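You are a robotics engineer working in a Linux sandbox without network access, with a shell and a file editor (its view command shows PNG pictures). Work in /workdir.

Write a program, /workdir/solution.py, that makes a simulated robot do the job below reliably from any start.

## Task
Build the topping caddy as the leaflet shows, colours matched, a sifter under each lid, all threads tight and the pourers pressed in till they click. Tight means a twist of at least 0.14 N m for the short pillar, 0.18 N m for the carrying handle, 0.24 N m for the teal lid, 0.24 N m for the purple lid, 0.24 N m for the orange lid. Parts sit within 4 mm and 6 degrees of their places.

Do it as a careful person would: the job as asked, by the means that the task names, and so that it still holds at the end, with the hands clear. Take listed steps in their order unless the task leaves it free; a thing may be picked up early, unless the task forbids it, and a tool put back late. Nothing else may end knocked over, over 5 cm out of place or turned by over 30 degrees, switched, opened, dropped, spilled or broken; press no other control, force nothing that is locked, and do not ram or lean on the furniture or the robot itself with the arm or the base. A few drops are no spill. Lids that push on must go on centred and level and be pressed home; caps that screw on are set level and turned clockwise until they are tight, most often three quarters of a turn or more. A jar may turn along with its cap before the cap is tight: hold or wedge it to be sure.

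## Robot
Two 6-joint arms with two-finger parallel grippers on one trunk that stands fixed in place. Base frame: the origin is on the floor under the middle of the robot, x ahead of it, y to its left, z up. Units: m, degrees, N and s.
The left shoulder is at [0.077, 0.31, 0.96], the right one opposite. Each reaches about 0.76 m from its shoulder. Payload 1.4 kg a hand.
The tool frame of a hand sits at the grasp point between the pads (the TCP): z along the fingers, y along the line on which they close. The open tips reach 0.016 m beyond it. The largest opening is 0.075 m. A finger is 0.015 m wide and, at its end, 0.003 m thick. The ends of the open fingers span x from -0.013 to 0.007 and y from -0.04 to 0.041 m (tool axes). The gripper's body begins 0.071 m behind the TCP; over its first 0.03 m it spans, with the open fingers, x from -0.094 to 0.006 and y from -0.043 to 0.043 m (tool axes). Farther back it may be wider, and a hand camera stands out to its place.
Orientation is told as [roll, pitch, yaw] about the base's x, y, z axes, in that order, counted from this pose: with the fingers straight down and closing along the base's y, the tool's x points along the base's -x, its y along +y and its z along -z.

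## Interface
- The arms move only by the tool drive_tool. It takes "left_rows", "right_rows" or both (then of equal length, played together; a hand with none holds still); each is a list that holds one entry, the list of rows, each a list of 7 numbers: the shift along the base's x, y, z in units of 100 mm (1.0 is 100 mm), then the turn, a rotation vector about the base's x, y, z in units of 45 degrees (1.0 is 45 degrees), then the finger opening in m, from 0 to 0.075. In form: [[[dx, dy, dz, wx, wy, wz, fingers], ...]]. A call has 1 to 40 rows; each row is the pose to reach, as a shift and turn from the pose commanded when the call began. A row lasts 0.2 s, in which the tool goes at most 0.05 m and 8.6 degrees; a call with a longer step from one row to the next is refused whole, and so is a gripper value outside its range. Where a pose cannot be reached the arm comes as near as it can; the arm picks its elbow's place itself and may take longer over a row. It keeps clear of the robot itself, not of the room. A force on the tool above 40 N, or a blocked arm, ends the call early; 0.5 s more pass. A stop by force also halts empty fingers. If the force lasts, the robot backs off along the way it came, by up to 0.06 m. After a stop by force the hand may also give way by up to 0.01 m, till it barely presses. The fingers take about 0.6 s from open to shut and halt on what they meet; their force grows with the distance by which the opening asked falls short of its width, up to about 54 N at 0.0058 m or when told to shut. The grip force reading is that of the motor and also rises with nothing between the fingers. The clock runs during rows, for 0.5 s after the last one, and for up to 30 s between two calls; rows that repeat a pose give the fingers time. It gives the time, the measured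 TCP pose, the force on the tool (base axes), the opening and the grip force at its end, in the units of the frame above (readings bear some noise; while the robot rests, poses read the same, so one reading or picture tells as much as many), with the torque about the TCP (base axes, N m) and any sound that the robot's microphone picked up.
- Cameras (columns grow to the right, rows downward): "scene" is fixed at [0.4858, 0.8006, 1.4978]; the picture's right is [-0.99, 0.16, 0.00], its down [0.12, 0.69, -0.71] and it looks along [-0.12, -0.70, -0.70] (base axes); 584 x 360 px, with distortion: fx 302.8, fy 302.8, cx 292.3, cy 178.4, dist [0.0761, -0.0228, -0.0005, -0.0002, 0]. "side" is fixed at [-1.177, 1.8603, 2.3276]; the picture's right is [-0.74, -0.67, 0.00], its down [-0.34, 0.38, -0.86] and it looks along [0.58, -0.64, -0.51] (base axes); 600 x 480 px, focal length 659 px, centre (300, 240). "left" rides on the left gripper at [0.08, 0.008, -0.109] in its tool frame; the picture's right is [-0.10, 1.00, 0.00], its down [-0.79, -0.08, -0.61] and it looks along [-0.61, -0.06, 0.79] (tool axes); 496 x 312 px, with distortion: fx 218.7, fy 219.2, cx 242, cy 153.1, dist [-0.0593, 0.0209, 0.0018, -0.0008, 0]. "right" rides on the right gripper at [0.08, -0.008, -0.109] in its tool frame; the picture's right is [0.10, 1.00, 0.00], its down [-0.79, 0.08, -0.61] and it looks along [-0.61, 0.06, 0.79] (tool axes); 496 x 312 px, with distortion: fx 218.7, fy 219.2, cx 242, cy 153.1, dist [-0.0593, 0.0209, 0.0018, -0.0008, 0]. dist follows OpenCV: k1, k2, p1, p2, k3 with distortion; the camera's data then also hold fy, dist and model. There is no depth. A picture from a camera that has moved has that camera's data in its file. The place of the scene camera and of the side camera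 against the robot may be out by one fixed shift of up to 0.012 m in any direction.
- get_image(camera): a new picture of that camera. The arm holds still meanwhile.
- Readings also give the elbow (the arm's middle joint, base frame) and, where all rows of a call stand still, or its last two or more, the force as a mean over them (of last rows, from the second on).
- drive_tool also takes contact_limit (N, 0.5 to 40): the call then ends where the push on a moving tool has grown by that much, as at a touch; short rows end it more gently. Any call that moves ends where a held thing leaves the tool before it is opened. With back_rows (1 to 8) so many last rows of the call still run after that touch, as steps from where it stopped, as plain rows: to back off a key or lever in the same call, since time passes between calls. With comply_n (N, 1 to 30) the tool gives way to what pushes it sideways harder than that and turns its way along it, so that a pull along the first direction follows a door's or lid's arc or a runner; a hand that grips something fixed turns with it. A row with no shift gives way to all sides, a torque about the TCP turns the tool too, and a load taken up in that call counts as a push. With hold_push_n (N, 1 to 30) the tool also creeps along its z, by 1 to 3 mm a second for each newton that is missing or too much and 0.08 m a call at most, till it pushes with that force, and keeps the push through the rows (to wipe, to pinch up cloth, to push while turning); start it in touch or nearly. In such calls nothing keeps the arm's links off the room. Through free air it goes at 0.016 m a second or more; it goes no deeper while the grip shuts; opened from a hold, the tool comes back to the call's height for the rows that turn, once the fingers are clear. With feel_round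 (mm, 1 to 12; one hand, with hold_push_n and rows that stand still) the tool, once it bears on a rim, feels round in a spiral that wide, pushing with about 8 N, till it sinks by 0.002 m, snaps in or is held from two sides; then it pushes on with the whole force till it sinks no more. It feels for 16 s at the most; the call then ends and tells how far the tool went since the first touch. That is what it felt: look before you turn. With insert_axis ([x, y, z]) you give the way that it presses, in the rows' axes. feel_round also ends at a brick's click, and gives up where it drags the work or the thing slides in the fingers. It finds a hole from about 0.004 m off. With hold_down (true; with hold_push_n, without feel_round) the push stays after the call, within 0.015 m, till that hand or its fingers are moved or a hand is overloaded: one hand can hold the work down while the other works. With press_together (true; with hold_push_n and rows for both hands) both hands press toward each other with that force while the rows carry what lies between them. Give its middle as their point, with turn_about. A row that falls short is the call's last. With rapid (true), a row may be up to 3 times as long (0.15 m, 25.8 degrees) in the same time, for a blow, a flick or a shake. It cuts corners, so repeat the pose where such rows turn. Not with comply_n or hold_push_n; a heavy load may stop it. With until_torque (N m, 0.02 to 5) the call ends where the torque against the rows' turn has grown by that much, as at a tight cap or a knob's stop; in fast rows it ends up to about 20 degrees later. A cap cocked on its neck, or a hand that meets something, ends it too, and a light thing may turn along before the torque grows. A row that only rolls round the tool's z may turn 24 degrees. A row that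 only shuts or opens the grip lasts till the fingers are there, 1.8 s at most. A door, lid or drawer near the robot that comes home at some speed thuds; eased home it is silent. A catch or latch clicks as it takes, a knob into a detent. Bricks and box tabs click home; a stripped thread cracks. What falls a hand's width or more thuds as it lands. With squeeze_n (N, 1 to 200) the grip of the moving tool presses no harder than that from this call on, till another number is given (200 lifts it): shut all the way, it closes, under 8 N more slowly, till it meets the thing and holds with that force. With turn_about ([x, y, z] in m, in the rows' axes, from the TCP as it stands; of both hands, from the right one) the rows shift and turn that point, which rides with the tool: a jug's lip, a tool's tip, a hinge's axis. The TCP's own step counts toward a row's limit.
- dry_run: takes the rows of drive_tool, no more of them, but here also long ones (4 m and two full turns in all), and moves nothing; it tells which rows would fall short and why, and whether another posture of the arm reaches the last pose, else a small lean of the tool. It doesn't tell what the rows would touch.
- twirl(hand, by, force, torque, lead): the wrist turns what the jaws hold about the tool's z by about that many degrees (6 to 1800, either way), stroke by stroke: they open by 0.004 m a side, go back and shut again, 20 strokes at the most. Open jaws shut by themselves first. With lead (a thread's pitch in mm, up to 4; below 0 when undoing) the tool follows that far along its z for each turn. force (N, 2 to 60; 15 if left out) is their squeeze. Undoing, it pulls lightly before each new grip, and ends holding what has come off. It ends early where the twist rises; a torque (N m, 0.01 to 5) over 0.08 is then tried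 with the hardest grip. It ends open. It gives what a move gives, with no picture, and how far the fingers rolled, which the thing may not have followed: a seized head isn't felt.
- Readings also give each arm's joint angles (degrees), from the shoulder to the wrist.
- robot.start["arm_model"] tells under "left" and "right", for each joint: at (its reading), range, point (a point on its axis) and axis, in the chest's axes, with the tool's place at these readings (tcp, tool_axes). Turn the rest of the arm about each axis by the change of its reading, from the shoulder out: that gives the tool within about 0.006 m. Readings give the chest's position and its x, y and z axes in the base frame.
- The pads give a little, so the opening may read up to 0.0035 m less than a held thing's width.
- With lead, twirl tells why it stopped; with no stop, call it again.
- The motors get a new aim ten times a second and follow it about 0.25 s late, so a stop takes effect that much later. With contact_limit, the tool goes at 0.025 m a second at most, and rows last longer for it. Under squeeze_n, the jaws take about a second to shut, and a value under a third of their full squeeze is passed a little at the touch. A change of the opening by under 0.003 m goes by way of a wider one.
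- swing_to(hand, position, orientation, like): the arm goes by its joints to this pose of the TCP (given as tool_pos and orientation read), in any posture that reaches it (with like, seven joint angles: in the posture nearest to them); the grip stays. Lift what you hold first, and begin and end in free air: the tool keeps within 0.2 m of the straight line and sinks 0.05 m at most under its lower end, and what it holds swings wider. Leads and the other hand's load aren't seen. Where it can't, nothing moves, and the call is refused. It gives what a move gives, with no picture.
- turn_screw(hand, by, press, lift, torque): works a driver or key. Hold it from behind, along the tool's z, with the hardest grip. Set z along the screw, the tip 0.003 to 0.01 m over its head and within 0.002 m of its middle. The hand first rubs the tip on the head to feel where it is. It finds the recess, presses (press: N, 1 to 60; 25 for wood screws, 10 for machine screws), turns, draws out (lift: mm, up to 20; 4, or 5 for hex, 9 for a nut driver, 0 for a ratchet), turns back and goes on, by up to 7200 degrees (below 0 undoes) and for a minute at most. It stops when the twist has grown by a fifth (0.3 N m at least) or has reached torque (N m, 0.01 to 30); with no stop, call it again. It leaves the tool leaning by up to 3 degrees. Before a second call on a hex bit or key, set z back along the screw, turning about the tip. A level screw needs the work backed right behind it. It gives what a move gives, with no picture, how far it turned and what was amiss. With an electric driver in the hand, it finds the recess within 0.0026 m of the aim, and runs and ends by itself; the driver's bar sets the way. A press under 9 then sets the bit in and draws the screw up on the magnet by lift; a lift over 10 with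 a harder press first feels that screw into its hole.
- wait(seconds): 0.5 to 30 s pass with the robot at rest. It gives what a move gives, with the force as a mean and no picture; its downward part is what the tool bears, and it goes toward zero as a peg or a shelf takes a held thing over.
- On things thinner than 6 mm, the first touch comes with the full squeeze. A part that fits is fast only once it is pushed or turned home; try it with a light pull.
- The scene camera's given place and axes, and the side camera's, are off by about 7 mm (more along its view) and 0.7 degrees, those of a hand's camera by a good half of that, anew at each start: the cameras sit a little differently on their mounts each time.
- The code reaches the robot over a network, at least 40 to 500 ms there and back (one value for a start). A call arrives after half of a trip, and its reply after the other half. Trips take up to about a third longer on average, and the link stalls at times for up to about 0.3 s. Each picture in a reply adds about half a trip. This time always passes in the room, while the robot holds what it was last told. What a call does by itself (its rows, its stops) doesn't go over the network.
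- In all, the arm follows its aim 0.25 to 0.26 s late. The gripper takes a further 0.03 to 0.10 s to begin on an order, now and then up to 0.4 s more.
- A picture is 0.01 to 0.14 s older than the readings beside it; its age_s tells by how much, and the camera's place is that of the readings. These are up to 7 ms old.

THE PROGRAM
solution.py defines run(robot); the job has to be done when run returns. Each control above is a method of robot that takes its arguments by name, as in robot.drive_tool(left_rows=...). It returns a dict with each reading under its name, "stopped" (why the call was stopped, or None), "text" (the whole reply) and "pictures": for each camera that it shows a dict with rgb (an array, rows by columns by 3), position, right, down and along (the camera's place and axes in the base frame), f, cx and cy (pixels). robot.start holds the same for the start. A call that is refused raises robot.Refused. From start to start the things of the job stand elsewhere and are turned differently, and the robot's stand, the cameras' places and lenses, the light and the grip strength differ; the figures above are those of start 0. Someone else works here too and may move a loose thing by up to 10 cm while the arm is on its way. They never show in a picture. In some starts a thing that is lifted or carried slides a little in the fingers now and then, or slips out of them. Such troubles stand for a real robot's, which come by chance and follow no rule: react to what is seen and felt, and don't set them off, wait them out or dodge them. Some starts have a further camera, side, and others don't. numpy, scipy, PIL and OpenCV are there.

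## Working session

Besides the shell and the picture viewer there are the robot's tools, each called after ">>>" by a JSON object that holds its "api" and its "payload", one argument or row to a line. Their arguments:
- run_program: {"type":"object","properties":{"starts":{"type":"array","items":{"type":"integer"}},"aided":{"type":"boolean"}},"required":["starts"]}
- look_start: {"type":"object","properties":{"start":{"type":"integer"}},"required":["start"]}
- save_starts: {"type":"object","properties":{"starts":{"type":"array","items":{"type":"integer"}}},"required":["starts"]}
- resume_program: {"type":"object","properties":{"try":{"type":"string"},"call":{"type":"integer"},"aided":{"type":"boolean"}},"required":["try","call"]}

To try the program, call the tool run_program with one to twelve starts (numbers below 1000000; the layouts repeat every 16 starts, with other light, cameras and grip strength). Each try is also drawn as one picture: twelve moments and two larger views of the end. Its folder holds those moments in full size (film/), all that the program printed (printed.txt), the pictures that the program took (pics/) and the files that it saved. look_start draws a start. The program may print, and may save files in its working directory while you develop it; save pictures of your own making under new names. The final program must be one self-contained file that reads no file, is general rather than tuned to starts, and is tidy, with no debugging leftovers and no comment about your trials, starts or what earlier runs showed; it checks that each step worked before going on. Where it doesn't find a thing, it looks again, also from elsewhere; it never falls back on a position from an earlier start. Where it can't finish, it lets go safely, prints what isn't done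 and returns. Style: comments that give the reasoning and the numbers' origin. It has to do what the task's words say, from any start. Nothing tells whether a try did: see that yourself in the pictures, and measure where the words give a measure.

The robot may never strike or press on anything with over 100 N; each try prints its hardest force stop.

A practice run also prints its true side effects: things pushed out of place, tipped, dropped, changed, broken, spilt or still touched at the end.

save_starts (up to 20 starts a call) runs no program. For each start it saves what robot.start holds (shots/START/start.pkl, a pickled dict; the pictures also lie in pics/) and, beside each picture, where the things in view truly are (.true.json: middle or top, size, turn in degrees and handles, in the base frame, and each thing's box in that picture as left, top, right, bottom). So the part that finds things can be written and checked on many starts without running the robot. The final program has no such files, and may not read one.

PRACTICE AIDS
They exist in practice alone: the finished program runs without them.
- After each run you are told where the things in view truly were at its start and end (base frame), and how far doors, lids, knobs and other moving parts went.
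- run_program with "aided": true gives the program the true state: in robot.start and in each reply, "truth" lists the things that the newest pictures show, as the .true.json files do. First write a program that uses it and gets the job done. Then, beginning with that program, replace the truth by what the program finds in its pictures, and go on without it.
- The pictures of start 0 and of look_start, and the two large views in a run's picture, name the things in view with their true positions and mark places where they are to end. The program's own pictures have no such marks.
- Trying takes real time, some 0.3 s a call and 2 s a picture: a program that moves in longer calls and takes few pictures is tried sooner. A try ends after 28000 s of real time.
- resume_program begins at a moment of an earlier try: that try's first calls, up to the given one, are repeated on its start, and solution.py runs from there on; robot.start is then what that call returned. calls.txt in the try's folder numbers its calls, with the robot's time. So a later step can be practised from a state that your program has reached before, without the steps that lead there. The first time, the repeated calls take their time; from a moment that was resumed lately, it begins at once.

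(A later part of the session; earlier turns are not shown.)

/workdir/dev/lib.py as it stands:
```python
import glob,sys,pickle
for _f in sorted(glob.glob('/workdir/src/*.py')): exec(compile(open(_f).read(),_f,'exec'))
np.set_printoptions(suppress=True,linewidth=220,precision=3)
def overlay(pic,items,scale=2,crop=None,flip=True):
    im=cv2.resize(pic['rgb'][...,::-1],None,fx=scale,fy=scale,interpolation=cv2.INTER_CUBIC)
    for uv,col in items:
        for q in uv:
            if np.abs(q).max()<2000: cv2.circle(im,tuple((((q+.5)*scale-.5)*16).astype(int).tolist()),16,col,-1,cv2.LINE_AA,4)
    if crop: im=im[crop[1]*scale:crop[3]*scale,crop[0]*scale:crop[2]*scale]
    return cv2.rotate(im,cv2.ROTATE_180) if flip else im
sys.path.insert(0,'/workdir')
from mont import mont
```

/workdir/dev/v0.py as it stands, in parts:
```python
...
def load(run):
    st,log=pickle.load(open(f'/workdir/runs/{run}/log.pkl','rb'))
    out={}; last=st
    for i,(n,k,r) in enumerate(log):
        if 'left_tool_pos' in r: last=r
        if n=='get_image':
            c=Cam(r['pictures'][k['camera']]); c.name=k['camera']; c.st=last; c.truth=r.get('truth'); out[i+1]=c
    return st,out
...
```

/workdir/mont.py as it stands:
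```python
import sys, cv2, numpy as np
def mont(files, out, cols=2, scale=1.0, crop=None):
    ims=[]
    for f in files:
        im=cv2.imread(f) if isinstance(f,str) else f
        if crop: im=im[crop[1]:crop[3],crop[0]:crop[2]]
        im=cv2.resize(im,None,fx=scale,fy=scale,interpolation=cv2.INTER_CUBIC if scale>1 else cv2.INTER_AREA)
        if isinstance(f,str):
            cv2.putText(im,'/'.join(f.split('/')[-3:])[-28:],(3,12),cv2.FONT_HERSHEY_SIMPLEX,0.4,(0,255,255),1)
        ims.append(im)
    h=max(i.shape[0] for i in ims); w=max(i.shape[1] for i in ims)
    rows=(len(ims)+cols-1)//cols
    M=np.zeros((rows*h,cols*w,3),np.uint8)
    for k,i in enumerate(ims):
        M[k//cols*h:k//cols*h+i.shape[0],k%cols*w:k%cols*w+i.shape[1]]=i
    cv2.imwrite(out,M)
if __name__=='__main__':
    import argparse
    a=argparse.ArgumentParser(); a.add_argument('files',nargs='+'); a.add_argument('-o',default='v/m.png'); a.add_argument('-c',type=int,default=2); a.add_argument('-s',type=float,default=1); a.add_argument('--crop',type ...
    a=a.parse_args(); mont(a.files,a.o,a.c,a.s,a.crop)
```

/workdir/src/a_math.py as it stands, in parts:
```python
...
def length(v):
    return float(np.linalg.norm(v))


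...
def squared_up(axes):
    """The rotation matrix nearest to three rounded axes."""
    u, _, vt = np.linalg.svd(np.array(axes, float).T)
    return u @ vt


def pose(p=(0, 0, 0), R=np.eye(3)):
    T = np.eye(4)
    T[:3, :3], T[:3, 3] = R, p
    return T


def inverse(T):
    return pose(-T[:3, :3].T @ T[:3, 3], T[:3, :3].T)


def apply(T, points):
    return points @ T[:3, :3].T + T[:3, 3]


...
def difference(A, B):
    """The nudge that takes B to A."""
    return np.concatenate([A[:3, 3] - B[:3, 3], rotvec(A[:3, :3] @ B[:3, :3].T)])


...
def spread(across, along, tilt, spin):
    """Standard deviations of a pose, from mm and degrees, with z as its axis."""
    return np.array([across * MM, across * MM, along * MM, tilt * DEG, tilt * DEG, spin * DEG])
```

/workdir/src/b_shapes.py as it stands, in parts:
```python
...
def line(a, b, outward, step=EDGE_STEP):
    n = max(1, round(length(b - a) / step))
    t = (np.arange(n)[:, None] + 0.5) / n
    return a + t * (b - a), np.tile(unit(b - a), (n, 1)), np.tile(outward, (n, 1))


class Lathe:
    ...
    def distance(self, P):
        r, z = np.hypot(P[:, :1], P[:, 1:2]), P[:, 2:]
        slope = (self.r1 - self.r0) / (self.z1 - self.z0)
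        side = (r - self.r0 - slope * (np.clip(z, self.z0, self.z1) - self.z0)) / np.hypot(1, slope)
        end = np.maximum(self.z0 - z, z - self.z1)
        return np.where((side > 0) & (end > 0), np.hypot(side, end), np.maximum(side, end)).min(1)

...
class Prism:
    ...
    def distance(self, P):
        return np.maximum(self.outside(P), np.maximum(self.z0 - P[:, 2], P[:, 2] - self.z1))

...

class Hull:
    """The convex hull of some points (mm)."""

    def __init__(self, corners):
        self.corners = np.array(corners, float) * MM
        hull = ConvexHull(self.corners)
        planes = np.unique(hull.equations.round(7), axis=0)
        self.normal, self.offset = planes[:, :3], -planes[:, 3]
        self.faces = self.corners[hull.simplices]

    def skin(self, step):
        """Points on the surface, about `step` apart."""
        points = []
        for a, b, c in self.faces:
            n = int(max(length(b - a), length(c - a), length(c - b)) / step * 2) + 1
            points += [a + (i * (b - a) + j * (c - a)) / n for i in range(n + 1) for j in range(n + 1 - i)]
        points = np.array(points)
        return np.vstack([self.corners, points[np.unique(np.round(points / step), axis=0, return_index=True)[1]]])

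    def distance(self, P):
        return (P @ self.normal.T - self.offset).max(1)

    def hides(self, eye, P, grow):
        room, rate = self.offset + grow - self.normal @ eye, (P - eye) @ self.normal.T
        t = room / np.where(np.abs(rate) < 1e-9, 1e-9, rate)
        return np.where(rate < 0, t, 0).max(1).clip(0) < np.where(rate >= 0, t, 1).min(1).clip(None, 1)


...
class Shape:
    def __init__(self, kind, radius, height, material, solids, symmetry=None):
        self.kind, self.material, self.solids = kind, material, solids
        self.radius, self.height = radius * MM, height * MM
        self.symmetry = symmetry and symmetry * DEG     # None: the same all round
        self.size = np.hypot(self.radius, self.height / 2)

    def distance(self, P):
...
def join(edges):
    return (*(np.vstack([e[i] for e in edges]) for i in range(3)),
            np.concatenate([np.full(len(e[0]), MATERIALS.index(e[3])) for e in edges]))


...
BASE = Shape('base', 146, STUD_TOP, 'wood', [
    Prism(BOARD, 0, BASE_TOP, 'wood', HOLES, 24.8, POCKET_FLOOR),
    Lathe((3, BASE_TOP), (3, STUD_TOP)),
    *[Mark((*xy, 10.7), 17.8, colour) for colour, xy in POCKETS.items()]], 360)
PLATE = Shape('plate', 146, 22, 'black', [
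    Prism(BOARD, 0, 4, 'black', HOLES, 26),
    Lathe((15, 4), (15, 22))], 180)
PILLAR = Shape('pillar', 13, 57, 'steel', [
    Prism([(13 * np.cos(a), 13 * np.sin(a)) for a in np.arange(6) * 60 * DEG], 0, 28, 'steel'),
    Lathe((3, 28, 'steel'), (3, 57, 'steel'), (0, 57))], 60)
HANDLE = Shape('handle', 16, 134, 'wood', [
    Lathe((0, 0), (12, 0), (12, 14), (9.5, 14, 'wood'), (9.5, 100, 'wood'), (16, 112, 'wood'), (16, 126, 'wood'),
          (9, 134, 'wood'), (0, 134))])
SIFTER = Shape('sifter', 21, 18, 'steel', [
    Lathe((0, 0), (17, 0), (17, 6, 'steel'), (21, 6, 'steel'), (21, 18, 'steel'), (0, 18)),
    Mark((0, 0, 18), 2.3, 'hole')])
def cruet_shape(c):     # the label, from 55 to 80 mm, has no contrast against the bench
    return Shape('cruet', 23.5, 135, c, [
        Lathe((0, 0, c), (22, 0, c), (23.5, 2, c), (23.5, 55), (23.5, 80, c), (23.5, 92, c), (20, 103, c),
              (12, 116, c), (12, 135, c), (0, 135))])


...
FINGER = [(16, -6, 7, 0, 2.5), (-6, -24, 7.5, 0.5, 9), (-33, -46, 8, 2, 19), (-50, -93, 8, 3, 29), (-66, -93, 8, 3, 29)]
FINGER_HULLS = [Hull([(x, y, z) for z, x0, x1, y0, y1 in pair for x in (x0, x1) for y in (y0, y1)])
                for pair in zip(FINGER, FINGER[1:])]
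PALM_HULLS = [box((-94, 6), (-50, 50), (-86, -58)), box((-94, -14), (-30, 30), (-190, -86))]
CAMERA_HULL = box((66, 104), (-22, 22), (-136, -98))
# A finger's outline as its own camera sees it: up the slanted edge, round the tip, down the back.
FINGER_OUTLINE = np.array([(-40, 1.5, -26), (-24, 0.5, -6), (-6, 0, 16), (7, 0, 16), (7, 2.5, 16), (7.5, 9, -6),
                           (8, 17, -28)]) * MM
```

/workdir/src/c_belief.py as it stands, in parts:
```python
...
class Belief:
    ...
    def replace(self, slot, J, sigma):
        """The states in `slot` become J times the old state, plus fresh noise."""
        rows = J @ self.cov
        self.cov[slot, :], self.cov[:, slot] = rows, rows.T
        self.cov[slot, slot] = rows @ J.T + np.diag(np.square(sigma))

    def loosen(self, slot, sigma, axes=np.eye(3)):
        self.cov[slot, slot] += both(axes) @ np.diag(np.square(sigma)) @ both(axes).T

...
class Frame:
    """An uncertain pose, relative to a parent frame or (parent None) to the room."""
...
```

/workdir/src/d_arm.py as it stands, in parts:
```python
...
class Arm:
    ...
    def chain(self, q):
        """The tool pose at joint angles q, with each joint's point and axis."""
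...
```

View /workdir/v/a.png

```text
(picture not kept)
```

```bash
cd /workdir/dev; python3 - <<'E'
from lib import *
st=pickle.load(open('/workdir/shots/0/start.pkl','rb'))
print(st.keys())
for h in('left','right'):
    a=Arm(Belief(),h,st)
    T,p,ax=a.chain(np.array([0,0,90,90,90,0])*DEG)
    np.set_printoptions(precision=4)
    print(h,'\n',np.c_[p,ax,a.limits/DEG,a.zero/DEG],'\n',T)
    print('in tool',apply(inverse(T),p))
    print(st['arm_model'][h].keys())
for s in range(16):
    st=pickle.load(open(f'/workdir/shots/{s}/start.pkl','rb')); print(s,st['chest position'],st['chest axes'][0],st['left_tool_pos'],st['right_tool_pos'],st['left_orientation'])
E
cat ../runs/005_start0/calls.txt | tail -12; cat k1.py
```

```text
dict_keys(['stopped', 'text', 'time_s', 'left_tool_pos', 'left_orientation', 'left_wrist_force', 'left_ft_torque', 'left_grip_width', 'left_gripper_force', 'left_joint angles', 'left_elbow', 'right_tool_pos', 'right_orientation', 'right_wrist_force', 'right_ft_torque', 'right_grip_width', 'right_gripper_force', 'right_joint angles', 'right_elbow', 'chest position', 'chest axes', 'pictures', 'arm_model'])
left 
 [[   0.0599    0.3001    0.9192    0.        0.       -1.     -148.      173.      -29.69  ]
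 [   0.0799    0.3001    0.9601   -0.0004    1.        0.      -88.      118.        4.87  ]
 [   0.0799    0.3001    1.2241   -0.0004    1.       -0.        2.      175.       94.02  ]
 [   0.3249    0.3002    1.2841   -0.0004    1.        0.      -88.       88.       80.58  ]
 [   0.3644    0.3002    1.2101    1.        0.0003    0.0001    2.      178.       90.51  ]
 [   0.3249    0.3003    1.1748   -0.0001    0.        1.     -118.      118.      -29.7   ]] 
 [[-1.     -0.0004  0.0001  0.2809]
 [-0.0004  1.     -0.      0.3002]
 [-0.0001 -0.     -1.      1.0438]
 [ 0.      0.      0.      1.    ]]
in tool [[ 0.221  -0.      0.1246]
 [ 0.201  -0.      0.0837]
 [ 0.201  -0.0001 -0.1803]
 [-0.044  -0.     -0.2404]
 [-0.0835 -0.     -0.1663]
 [-0.044   0.     -0.131 ]]
dict_keys(['at', 'range', 'point', 'axis', 'slides', 'tcp', 'tool_axes'])
right 
 [[   0.0601   -0.2999    0.9192    0.        0.        1.     -148.      173.      -37.03  ]
 [   0.0801   -0.2998    0.9601   -0.0003    1.        0.      -88.      118.        5.    ]
 [   0.0801   -0.2999    1.2241   -0.0003    1.       -0.        2.      175.      103.75  ]
 [   0.3251   -0.2998    1.2841   -0.0003    1.       -0.      -88.       88.       70.87  ]
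 [   0.3645   -0.2998    1.2101   -1.       -0.0003    0.        2.      178.       90.68  ]
 [   0.3251   -0.2997    1.1748   -0.       -0.0001   -1.     -118.      118.      -36.76  ]] 
 [[-1.     -0.0003 -0.      0.2811]
 [-0.0003  1.     -0.     -0.2998]
 [ 0.     -0.     -1.      1.0437]
 [ 0.      0.      0.      1.    ]]
in tool [[ 0.221  -0.      0.1245]
 [ 0.201   0.0001  0.0836]
 [ 0.201  -0.     -0.1804]
 [-0.044   0.     -0.2404]
 [-0.0835  0.     -0.1663]
 [-0.0441  0.     -0.1311]]
dict_keys(['at', 'range', 'point', 'axis', 'slides', 'tcp', 'tool_axes'])
0 [0.0, 0.0001, 0.9601] [1.0, 0.0004, 0.0] [0.2723, 0.4479, 1.004] [0.2513, -0.4796, 0.9607] [0.7, -0.2, 0.0]
1 [-0.0001, 0.0, 0.9597] [1.0, 0.0, 0.0] [0.2686, 0.4517, 0.9607] [0.2546, -0.473, 0.9837] [0.4, 0.4, 0.0]
2 [0.0, 0.0001, 0.9602] [1.0, 0.0, 0.0] [0.2702, 0.4499, 1.0201] [0.3533, -0.176, 0.9617] [0.7, -0.1, 0.2]
3 [-0.0001, 0.0001, 0.96] [1.0, 0.0, 0.0] [0.274, 0.4479, 0.9607] [0.2491, -0.4782, 0.9614] [0.6, -0.1, 0.1]
4 [0.0001, -0.0001, 0.9602] [1.0, 0.0, 0.0] [0.3099, 0.1239, 0.9888] [0.2543, -0.4715, 0.9614] [-0.2, 0.1, 0.0]
5 [-0.0, -0.0, 0.9599] [1.0, 0.0004, 0.0] [0.2623, 0.4646, 0.9607] [0.2613, -0.4626, 0.9606] [0.8, 0.0, 0.2]
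6 [-0.0001, 0.0001, 0.9601] [1.0, 0.0, 0.0] [0.2734, 0.4431, 0.959] [0.2463, -0.4797, 0.9618] [0.7, 0.1, 0.2]
7 [0.0001, -0.0, 0.96] [1.0, 0.0, 0.0] [0.2511, 0.1062, 1.0253] [0.2463, -0.4809, 0.9613] [-0.1, 0.3, 0.1]
8 [-0.0, -0.0001, 0.9601] [1.0, 0.0, 0.0] [0.3164, 0.1086, 0.9624] [0.2519, -0.4762, 1.0275] [0.0, -0.3, -0.1]
9 [0.0002, 0.0, 0.9598] [1.0, 0.0, 0.0] [0.2891, 0.4207, 0.9607] [0.3525, -0.2338, 0.9617] [0.7, -0.2, 0.2]
10 [0.0001, -0.0001, 0.96] [1.0, 0.0, 0.0] [0.2646, 0.0646, 0.9625] [0.3631, -0.2261, 0.9611] [-0.3, 0.1, -0.2]
11 [-0.0001, -0.0, 0.9601] [1.0, 0.0, 0.0] [0.3027, 0.1388, 0.9616] [0.2539, -0.4731, 0.9948] [0.5, 0.5, -0.1]
12 [-0.0, 0.0, 0.9599] [1.0, 0.0, 0.0] [0.3048, 0.1363, 1.0136] [0.2501, -0.4752, 0.9606] [-0.3, 0.0, 0.0]
13 [0.0, -0.0, 0.96] [1.0, 0.0, 0.0] [0.314, 0.1139, 0.9864] [0.2533, -0.4743, 0.9907] [0.1, -0.1, -0.1]
14 [0.0001, 0.0001, 0.9599] [1.0, 0.0, 0.0] [0.2698, 0.4505, 0.9611] [0.341, -0.1998, 0.9619] [0.5, 0.5, -0.1]
15 [0.0001, -0.0001, 0.96] [1.0, 0.0004, 0.0] [0.25, 0.1066, 1.0193] [0.2428, -0.4787, 1.0236] [0.3, 0.5, -0.3]
54 63.6 s drive_tool
55 64.7 s drive_tool
56 65.0 s get_image
57 67.6 s drive_tool
58 68.0 s get_image
59 70.8 s drive_tool
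60 73.2 s drive_tool
61 75.1 s drive_tool
62 77.0 s drive_tool
63 78.3 s drive_tool
64 79.6 s drive_tool
65 80.0 s get_image
from lib0 import *
from kin import Kin
import sys
np.set_printoptions(suppress=True,linewidth=200)
def track(run,h):
    st,log=pickle.load(open(f'/workdir/runs/{run}/log.pkl','rb')); K=Kin(st,h)
    p=np.array(st[h+'_tool_pos']); R=rpy2R(st[h+'_orientation']); out=[]
    for i,(n,k,r) in enumerate(log):
        if n=='drive_tool' and h+'_rows' in k:
            row=np.array(k[h+'_rows'][0][-1]); p=p+row[:3]/10; R=Rv(np.radians(row[3:6]*45))@R
        if n in('drive_tool','wait') and (n=='wait' or h+'_rows' in k):
            q=np.array(r[h+'_joint angles'])[K.idx]; qm,_=K.ik(np.array(r[h+'_tool_pos']),rpy2R(r[h+'_orientation']),q); qc,_=K.ik(p,R,q); J=K.fk(q,True)[2]
            tau=J.T@np.r_[r[h+'_wrist_force'],r[h+'_ft_torque']]
            out.append((i+1,qc-qm,tau,(p-r[h+'_tool_pos'])*1e3,r['stopped'],r[h+'_wrist_force']))
    return out
if __name__=='__main__':
    o=track(sys.argv[1],sys.argv[2])
    for x in o[int(sys.argv[3]):int(sys.argv[4])]: print(x[0],x[1].round(2),x[2].round(2),x[3].round(1),x[4],x[5])
    D=np.radians([x[1] for x in o]); T=np.array([x[2] for x in o])
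    for j in range(6): print(j,np.polyfit(D[:,j],T[:,j],1).round(2),np.corrcoef(D[:,j],T[:,j])[0,1].round(2),np.degrees(D[:,j]).std().round(2))
```

```bash
cd /workdir; python3 - <<'E'
import re
s=open('src/b_shapes.py').read()
i=s.index("FINGER_OUTLINE = ")
s=s[:i]+'''FINGER_OUTLINE = np.array([(-41.2, 1.7, -25.5), (-7.8, -0.3, 10.6), (2.85, -0.05, 15.75), (7.5, 1.85, 16.8),
                           (6.9, 7.6, -12.1), (7.2, 14.7, -29.8)]) * MM
FINGER_OUTWARD = np.array([(-1, -1, 0), (0, -1, 1), (1, 0, 1), (1, 1, 0), (1, 1, 0.0)])


def finger_edges(width):
    corners = FINGER_OUTLINE + Y * width / 2
    return join([(*line(a * mirror, b * mirror, out * mirror), 'black') for mirror in (1, X - Y + Z)
                 for a, b, out in zip(corners, corners[1:], FINGER_OUTWARD)])


def hand_solids(side, width):
    """The gripper as (solid, its pose in the tool frame)."""
    fingers = [pose(Y * s * width / 2, np.diag([1.0, s, 1])) for s in (1, -1)]
    return ([(hull, T) for T in fingers for hull in FINGER_HULLS] + [(hull, pose()) for hull in PALM_HULLS]
            + [(CAMERA_HULL, pose(Y * (0.008 if side == 'left' else -0.008)))])
'''
s=s.replace('''        self.faces = self.corners[hull.simplices]

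    def skin(self, step):
        """Points on the surface, about `step` apart."""
        points = []
        for a, b, c in self.faces:
            n = int(max(length(b - a), length(c - a), length(c - b)) / step * 2) + 1
            points += [a + (i * (b - a) + j * (c - a)) / n for i in range(n + 1) for j in range(n + 1 - i)]
        points = np.array(points)
        return np.vstack([self.corners, points[np.unique(np.round(points / step), axis=0, return_index=True)[1]]])
''','''        self.centre = self.corners.mean(0)
        self.size = np.linalg.norm(self.corners - self.centre, axis=1).max()
        self.skin = skin(self, self.corners.min(0), self.corners.max(0), step * MM, self.corners)
''').replace('''    def __init__(self, corners):
        self.corners = np.array(corners, float) * MM
        hull''','''    def __init__(self, corners, step=12):
        self.corners = np.array(corners, float) * MM
        hull''').replace('''class Hull:''','''def skin(solid, low, high, step, seeds=np.zeros((0, 3))):
    """Points on a solid's surface, about `step` apart, for collision checks."""
    fine = step / 4
    grid = np.stack(np.meshgrid(*[np.linspace(a, b, int((b - a) / fine) + 2) for a, b in zip(low, high)]), -1).reshape(-1, 3)
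    depth = solid.distance(grid)
    on = (depth < 1e-4) & (depth > -fine)
    # Of the points in each cell, the one farthest from the middle is kept: it marks an edge if there is one.
    points = grid[on][np.argsort(-np.linalg.norm((grid[on] - (low + high) / 2) / (high - low), axis=1))]
    return np.vstack([seeds, points[np.unique(np.round(points / step), axis=0, return_index=True)[1]]])


class Hull:''').replace('''        self.size = np.hypot(self.radius, self.height / 2)
''','''        self.centre, self.size = Z * self.height / 2, np.hypot(self.radius, self.height / 2)
        reach = self.radius * (X + Y)
        self.skin = skin(self, -reach, reach + Z * self.height, np.clip(self.radius / 3, 6 * MM, 16 * MM))
''').replace("for x in (x0, x1) for y in (y0, y1)])\n","for x in (x0, x1) for y in (y0, y1)], 7)\n")
open('src/b_shapes.py','w').write(s)
E
cat > src/d_arm.py <<'E'


# ----------------------------------------------------------------------- arm

# Link sizes from robot.start['arm_model'].
SHOULDER, SHOULDER_OFFSET, UPPER_ARM, FOREARM, WRIST = np.array([0.06, 0.3, 0]), 0.02, 0.264, (0.245, 0.060), 0.074
WRIST_IN_TOOL = np.array([-0.044, 0, -0.1663])
GEAR = np.array([80, 80, 80, 10, 10, 10.0])     # N m/rad, from the lag of each joint under load
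OPEN = 0.075
# How far true joint angles may lie from the readings: a fixed zero error of each joint, bending
# per N m of weight, and a rest that is new whenever the posture changes by PLAY_RANGE or so.
ERROR_SPREAD = np.r_[[3.0] * 6, 0, .1, .15, .5, .5, .5, [.15, .15, .15, .25, .25, .25]] * DEG
PLAY_RANGE = 20 * DEG


class Arm:
    """Kinematics of one arm, with what is learned about how its readings err."""

    def __init__(self, belief, side, start):
        self.belief, self.side, self.sign = belief, side, 1 if side == 'left' else -1
        model = start['arm_model'][side]
        self.limits = np.array([r for r, axis in zip(model['range'], model['axis']) if length(axis)]) * DEG
        self.shoulder = start['chest position'] + SHOULDER * [1, self.sign, 1]

        self.errors = np.zeros(len(ERROR_SPREAD))
        self.slot = belief.add(self, ERROR_SPREAD)
        self.joints = np.zeros(6)
        self.read(start)
        self.command = self.reading         # the pose that rows are counted from
        self.lag = np.zeros(6)              # commanded minus read joint angles, in free air
        self.aim = min(self.width, OPEN)
        self.held = None
        self.whites = []

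        # The camera's reported place is the tool reading plus the mount, plus a fixed shift.
        picture = start['pictures'][side]
        axes = squared_up([picture[k] for k in ('right', 'down', 'along')])
        self.mount = pose([0.080, 0.0078 * self.sign, -0.1094], self.reading[:3, :3].T @ axes)
        self.camera_shift = picture['position'] - (self.reading @ self.mount)[:3, 3]
        self.camera = Frame(belief, self, self.mount, np.zeros(6))
        belief.loosen(self.camera.slot, spread(2.5, 5, 0.3, 0.3), self.mount[:3, :3])

    def chain(self, q):
        """Tool poses at joint angles q (..., 6), with each joint's point and axis."""
        q1, q2, q3, q4, q5, q6 = np.moveaxis(q[..., None], -2, 0)
        bearing, fore, pitch = -self.sign * q1, q2 + q3 - np.pi / 2, q2 + q3 + q4 - np.pi

        def turn(a, b, angle):
            return np.cos(angle) * a + np.sin(angle) * b, np.cos(angle) * b - np.sin(angle) * a

        out, side = turn(X, Y, bearing)
        (up3, out3), (up4, out4) = turn(Z, out, fore), turn(Z, out, pitch)
        side5, up5 = turn(side, up4, self.sign * (q5 - np.pi / 2))
        out6, side6 = turn(out4, side5, self.sign * q6)
        p2 = self.shoulder + SHOULDER_OFFSET * out
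        p3 = p2 + UPPER_ARM * turn(Z, out, q2)[0]
        p4 = p3 + FOREARM[0] * out3 + FOREARM[1] * up3
        p5 = p4 - WRIST * up4
        T = np.zeros(q.shape[:-1] + (4, 4))
        T[..., :3, :3] = np.stack([-out6, side6, -up5], -1)
        T[..., :3, 3], T[..., 3, 3] = p5 - T[..., :3, :3] @ WRIST_IN_TOOL, 1
        return (T, np.stack([self.shoulder + 0 * out, p2, p3, p4, p5, p5], -2),
                np.stack([-self.sign * Z + 0 * out, side, side, side, self.sign * out4, self.sign * up5], -2))

    def forward(self, q):
        T, points, axes = self.chain(q)
        return T, np.vstack([np.cross(axes, T[:3, 3] - points).T, axes.T])

    def solve(self, T):
        """Joint angles (elbow up) for tool poses T (..., 4, 4). Out of reach, the elbow is straight."""
        T = np.asarray(T)
        wrist = T[..., :3, 3] + T[..., :3, :3] @ WRIST_IN_TOOL - self.shoulder
        bearing = np.arctan2(wrist[..., 1], wrist[..., 0])
        c, s, R = np.cos(bearing)[..., None], np.sin(bearing)[..., None], T[..., :3, :3] @ FINGERS_DOWN
        out, side = c * R[..., 0, :] + s * R[..., 1, :], c * R[..., 1, :] - s * R[..., 0, :]
        pitch = np.arctan2(out[..., 2], R[..., 2, 2])
        r = np.hypot(wrist[..., 0], wrist[..., 1]) + WRIST * np.sin(pitch) - SHOULDER_OFFSET
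        z = wrist[..., 2] + WRIST * np.cos(pitch)
        fore = np.hypot(*FOREARM)
        bend = np.arccos(np.clip((r * r + z * z - UPPER_ARM ** 2 - fore ** 2) / (2 * UPPER_ARM * fore), -1, 1))
        q2 = np.arctan2(r, z) - np.arctan2(fore * np.sin(bend), UPPER_ARM + fore * np.cos(bend))
        q3 = bend + np.arctan2(FOREARM[1], FOREARM[0])
        return np.stack([-self.sign * bearing, q2, q3, pitch + np.pi - q2 - q3,
                         np.pi / 2 - self.sign * np.arcsin(np.clip(side[..., 2], -1, 1)),
                         self.sign * np.arctan2(side[..., 0], side[..., 1])], -1)

    def room(self, q):
        """How far true joint angles q, and their readings, are from a limit or a straight elbow."""
        low = np.maximum(self.limits[:, 0], np.r_[-np.inf, -np.inf, 24 * DEG, -np.inf, 10 * DEG, -np.inf])
        pair = np.stack([q, self.as_read(q)])
        return np.minimum(pair - low, self.limits[:, 1] - pair).min((0, -1))

    def error_terms(self, q):
        """True minus read joint angles are this matrix times self.errors."""
        T, points, axes = self.chain(q)
        # Rough masses (kg) at the elbow, the wrist and the palm; the filter learns the scale.
        palm = T[..., :3, 3] + T[..., :3, :3] @ [-0.044, 0, -0.12]
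        weight = sum((np.cross(at[..., None, :] - points, -9.8 * kg * Z) * axes).sum(-1) * (np.arange(6) < carriers)
                     for kg, at, carriers in ((1.2, points[..., 2, :], 2), (1.0, points[..., 3, :], 3), (1.0, palm, 6)))
        one = np.ones_like(q)
        return np.concatenate([one, weight, one], -1)[..., None, :] * np.tile(np.eye(6), 3)

    def as_read(self, q):
        """What the joints read when they truly stand at q."""
        return q - self.error_terms(q - self.errors[:6]) @ self.errors

    def correct(self, step):
        self.errors = self.errors + step
        self.state = None

    def now(self):
        if self.state is None:
            terms = self.error_terms(self.joints)
            q = self.joints + terms @ self.errors
            T, J = self.forward(q)
            self.state = T, J @ terms, q
        return self.state

    def world(self):
        return self.now()[0]

    def posture(self):
        return self.now()[2]

    def jacobian(self):
        J = np.zeros((6, len(self.belief.cov)))
        J[:, self.slot] = self.now()[1]
        return J

    def bearing(self, point):
        return np.arctan2(point[1] - self.shoulder[1], point[0] - self.shoulder[0])

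    def read(self, reply):
        roll, pitch, yaw = np.array(reply[self.side + '_orientation']) * DEG
        self.width = reply[self.side + '_grip_width']
        self.note(pose(reply[self.side + '_tool_pos'], rot(Z * yaw) @ rot(Y * pitch) @ rot(X * roll) @ FINGERS_DOWN))

    def note(self, reading):
        """Takes a new tool reading. It is finer than the joint readings, so the joints follow from it."""
        q = self.solve(reading)
        keep = np.exp(-np.abs(q - self.joints).max() / PLAY_RANGE)
        if keep < 0.99:
            play = slice(self.slot.stop - 6, self.slot.stop)
            self.errors[-6:] *= keep
            self.belief.replace(play, keep * np.eye(len(self.belief.cov))[play], np.sqrt(1 - keep ** 2) * ERROR_SPREAD[-6:])
        self.reading, self.joints, self.state = reading, q, None

    def note_picture(self, picture):
        axes = squared_up([picture[k] for k in ('right', 'down', 'along')])
        self.note(pose(picture['position'] - self.camera_shift, axes) @ inverse(self.mount))
E
cd dev; python3 - <<'E'
import time; t=time.time()
from lib import *
print(time.time()-t)
st,log=pickle.load(open('/workdir/runs/003_start0/log.pkl','rb'))
for h in('left','right'):
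    a=Arm(Belief(),h,st)
    for n,k,r in log[::12]:
        if 'left_tool_pos' in r:
            a.read(r); print(a.joints/DEG,r[h+'_joint angles'],difference(a.world(),a.reading)*1e3, a.room(a.joints)/DEG)
print([len(h.skin) for h,T in hand_solids('left',.075)],[len(s.skin) for s in (BASE,PLATE,PILLAR,HANDLE,SIFTER,cruet_shape('red'))])
E
```

```text
0.45911502838134766
[30.634 40.224 63.623 65.551 89.917  0.623] [30.6, 40.3, 0.0, 63.6, 65.6, 89.9, 0.6] [-0.  0.  0.  0.  0.  0.] 22.44859781965459
[-28.409   6.558 107.502  65.757  90.128 -28.509] [-28.4, 6.6, 0.0, 107.5, 65.7, 90.1, -28.6] [-0.  0.  0. -0.  0. -0.] 22.24331200569763
[-37.05    5.033 103.749  70.819  90.701 -36.753] [-37.0, 5.0, 0.0, 103.7, 70.9, 90.7, -36.8] [ 0.  0.  0. -0.  0.  0.] 17.1805176895213
[ 13.417  18.291 106.046  14.496  91.882   2.722] [13.4, 18.3, 0.0, 106.0, 14.5, 91.9, 2.7] [-0.  0.  0. -0.  0. -0.] 68.95389140589876
[39, 113, 153, 207, 39, 113, 153, 207, 202, 264, 82] [315, 148, 111, 310, 160, 479]
```

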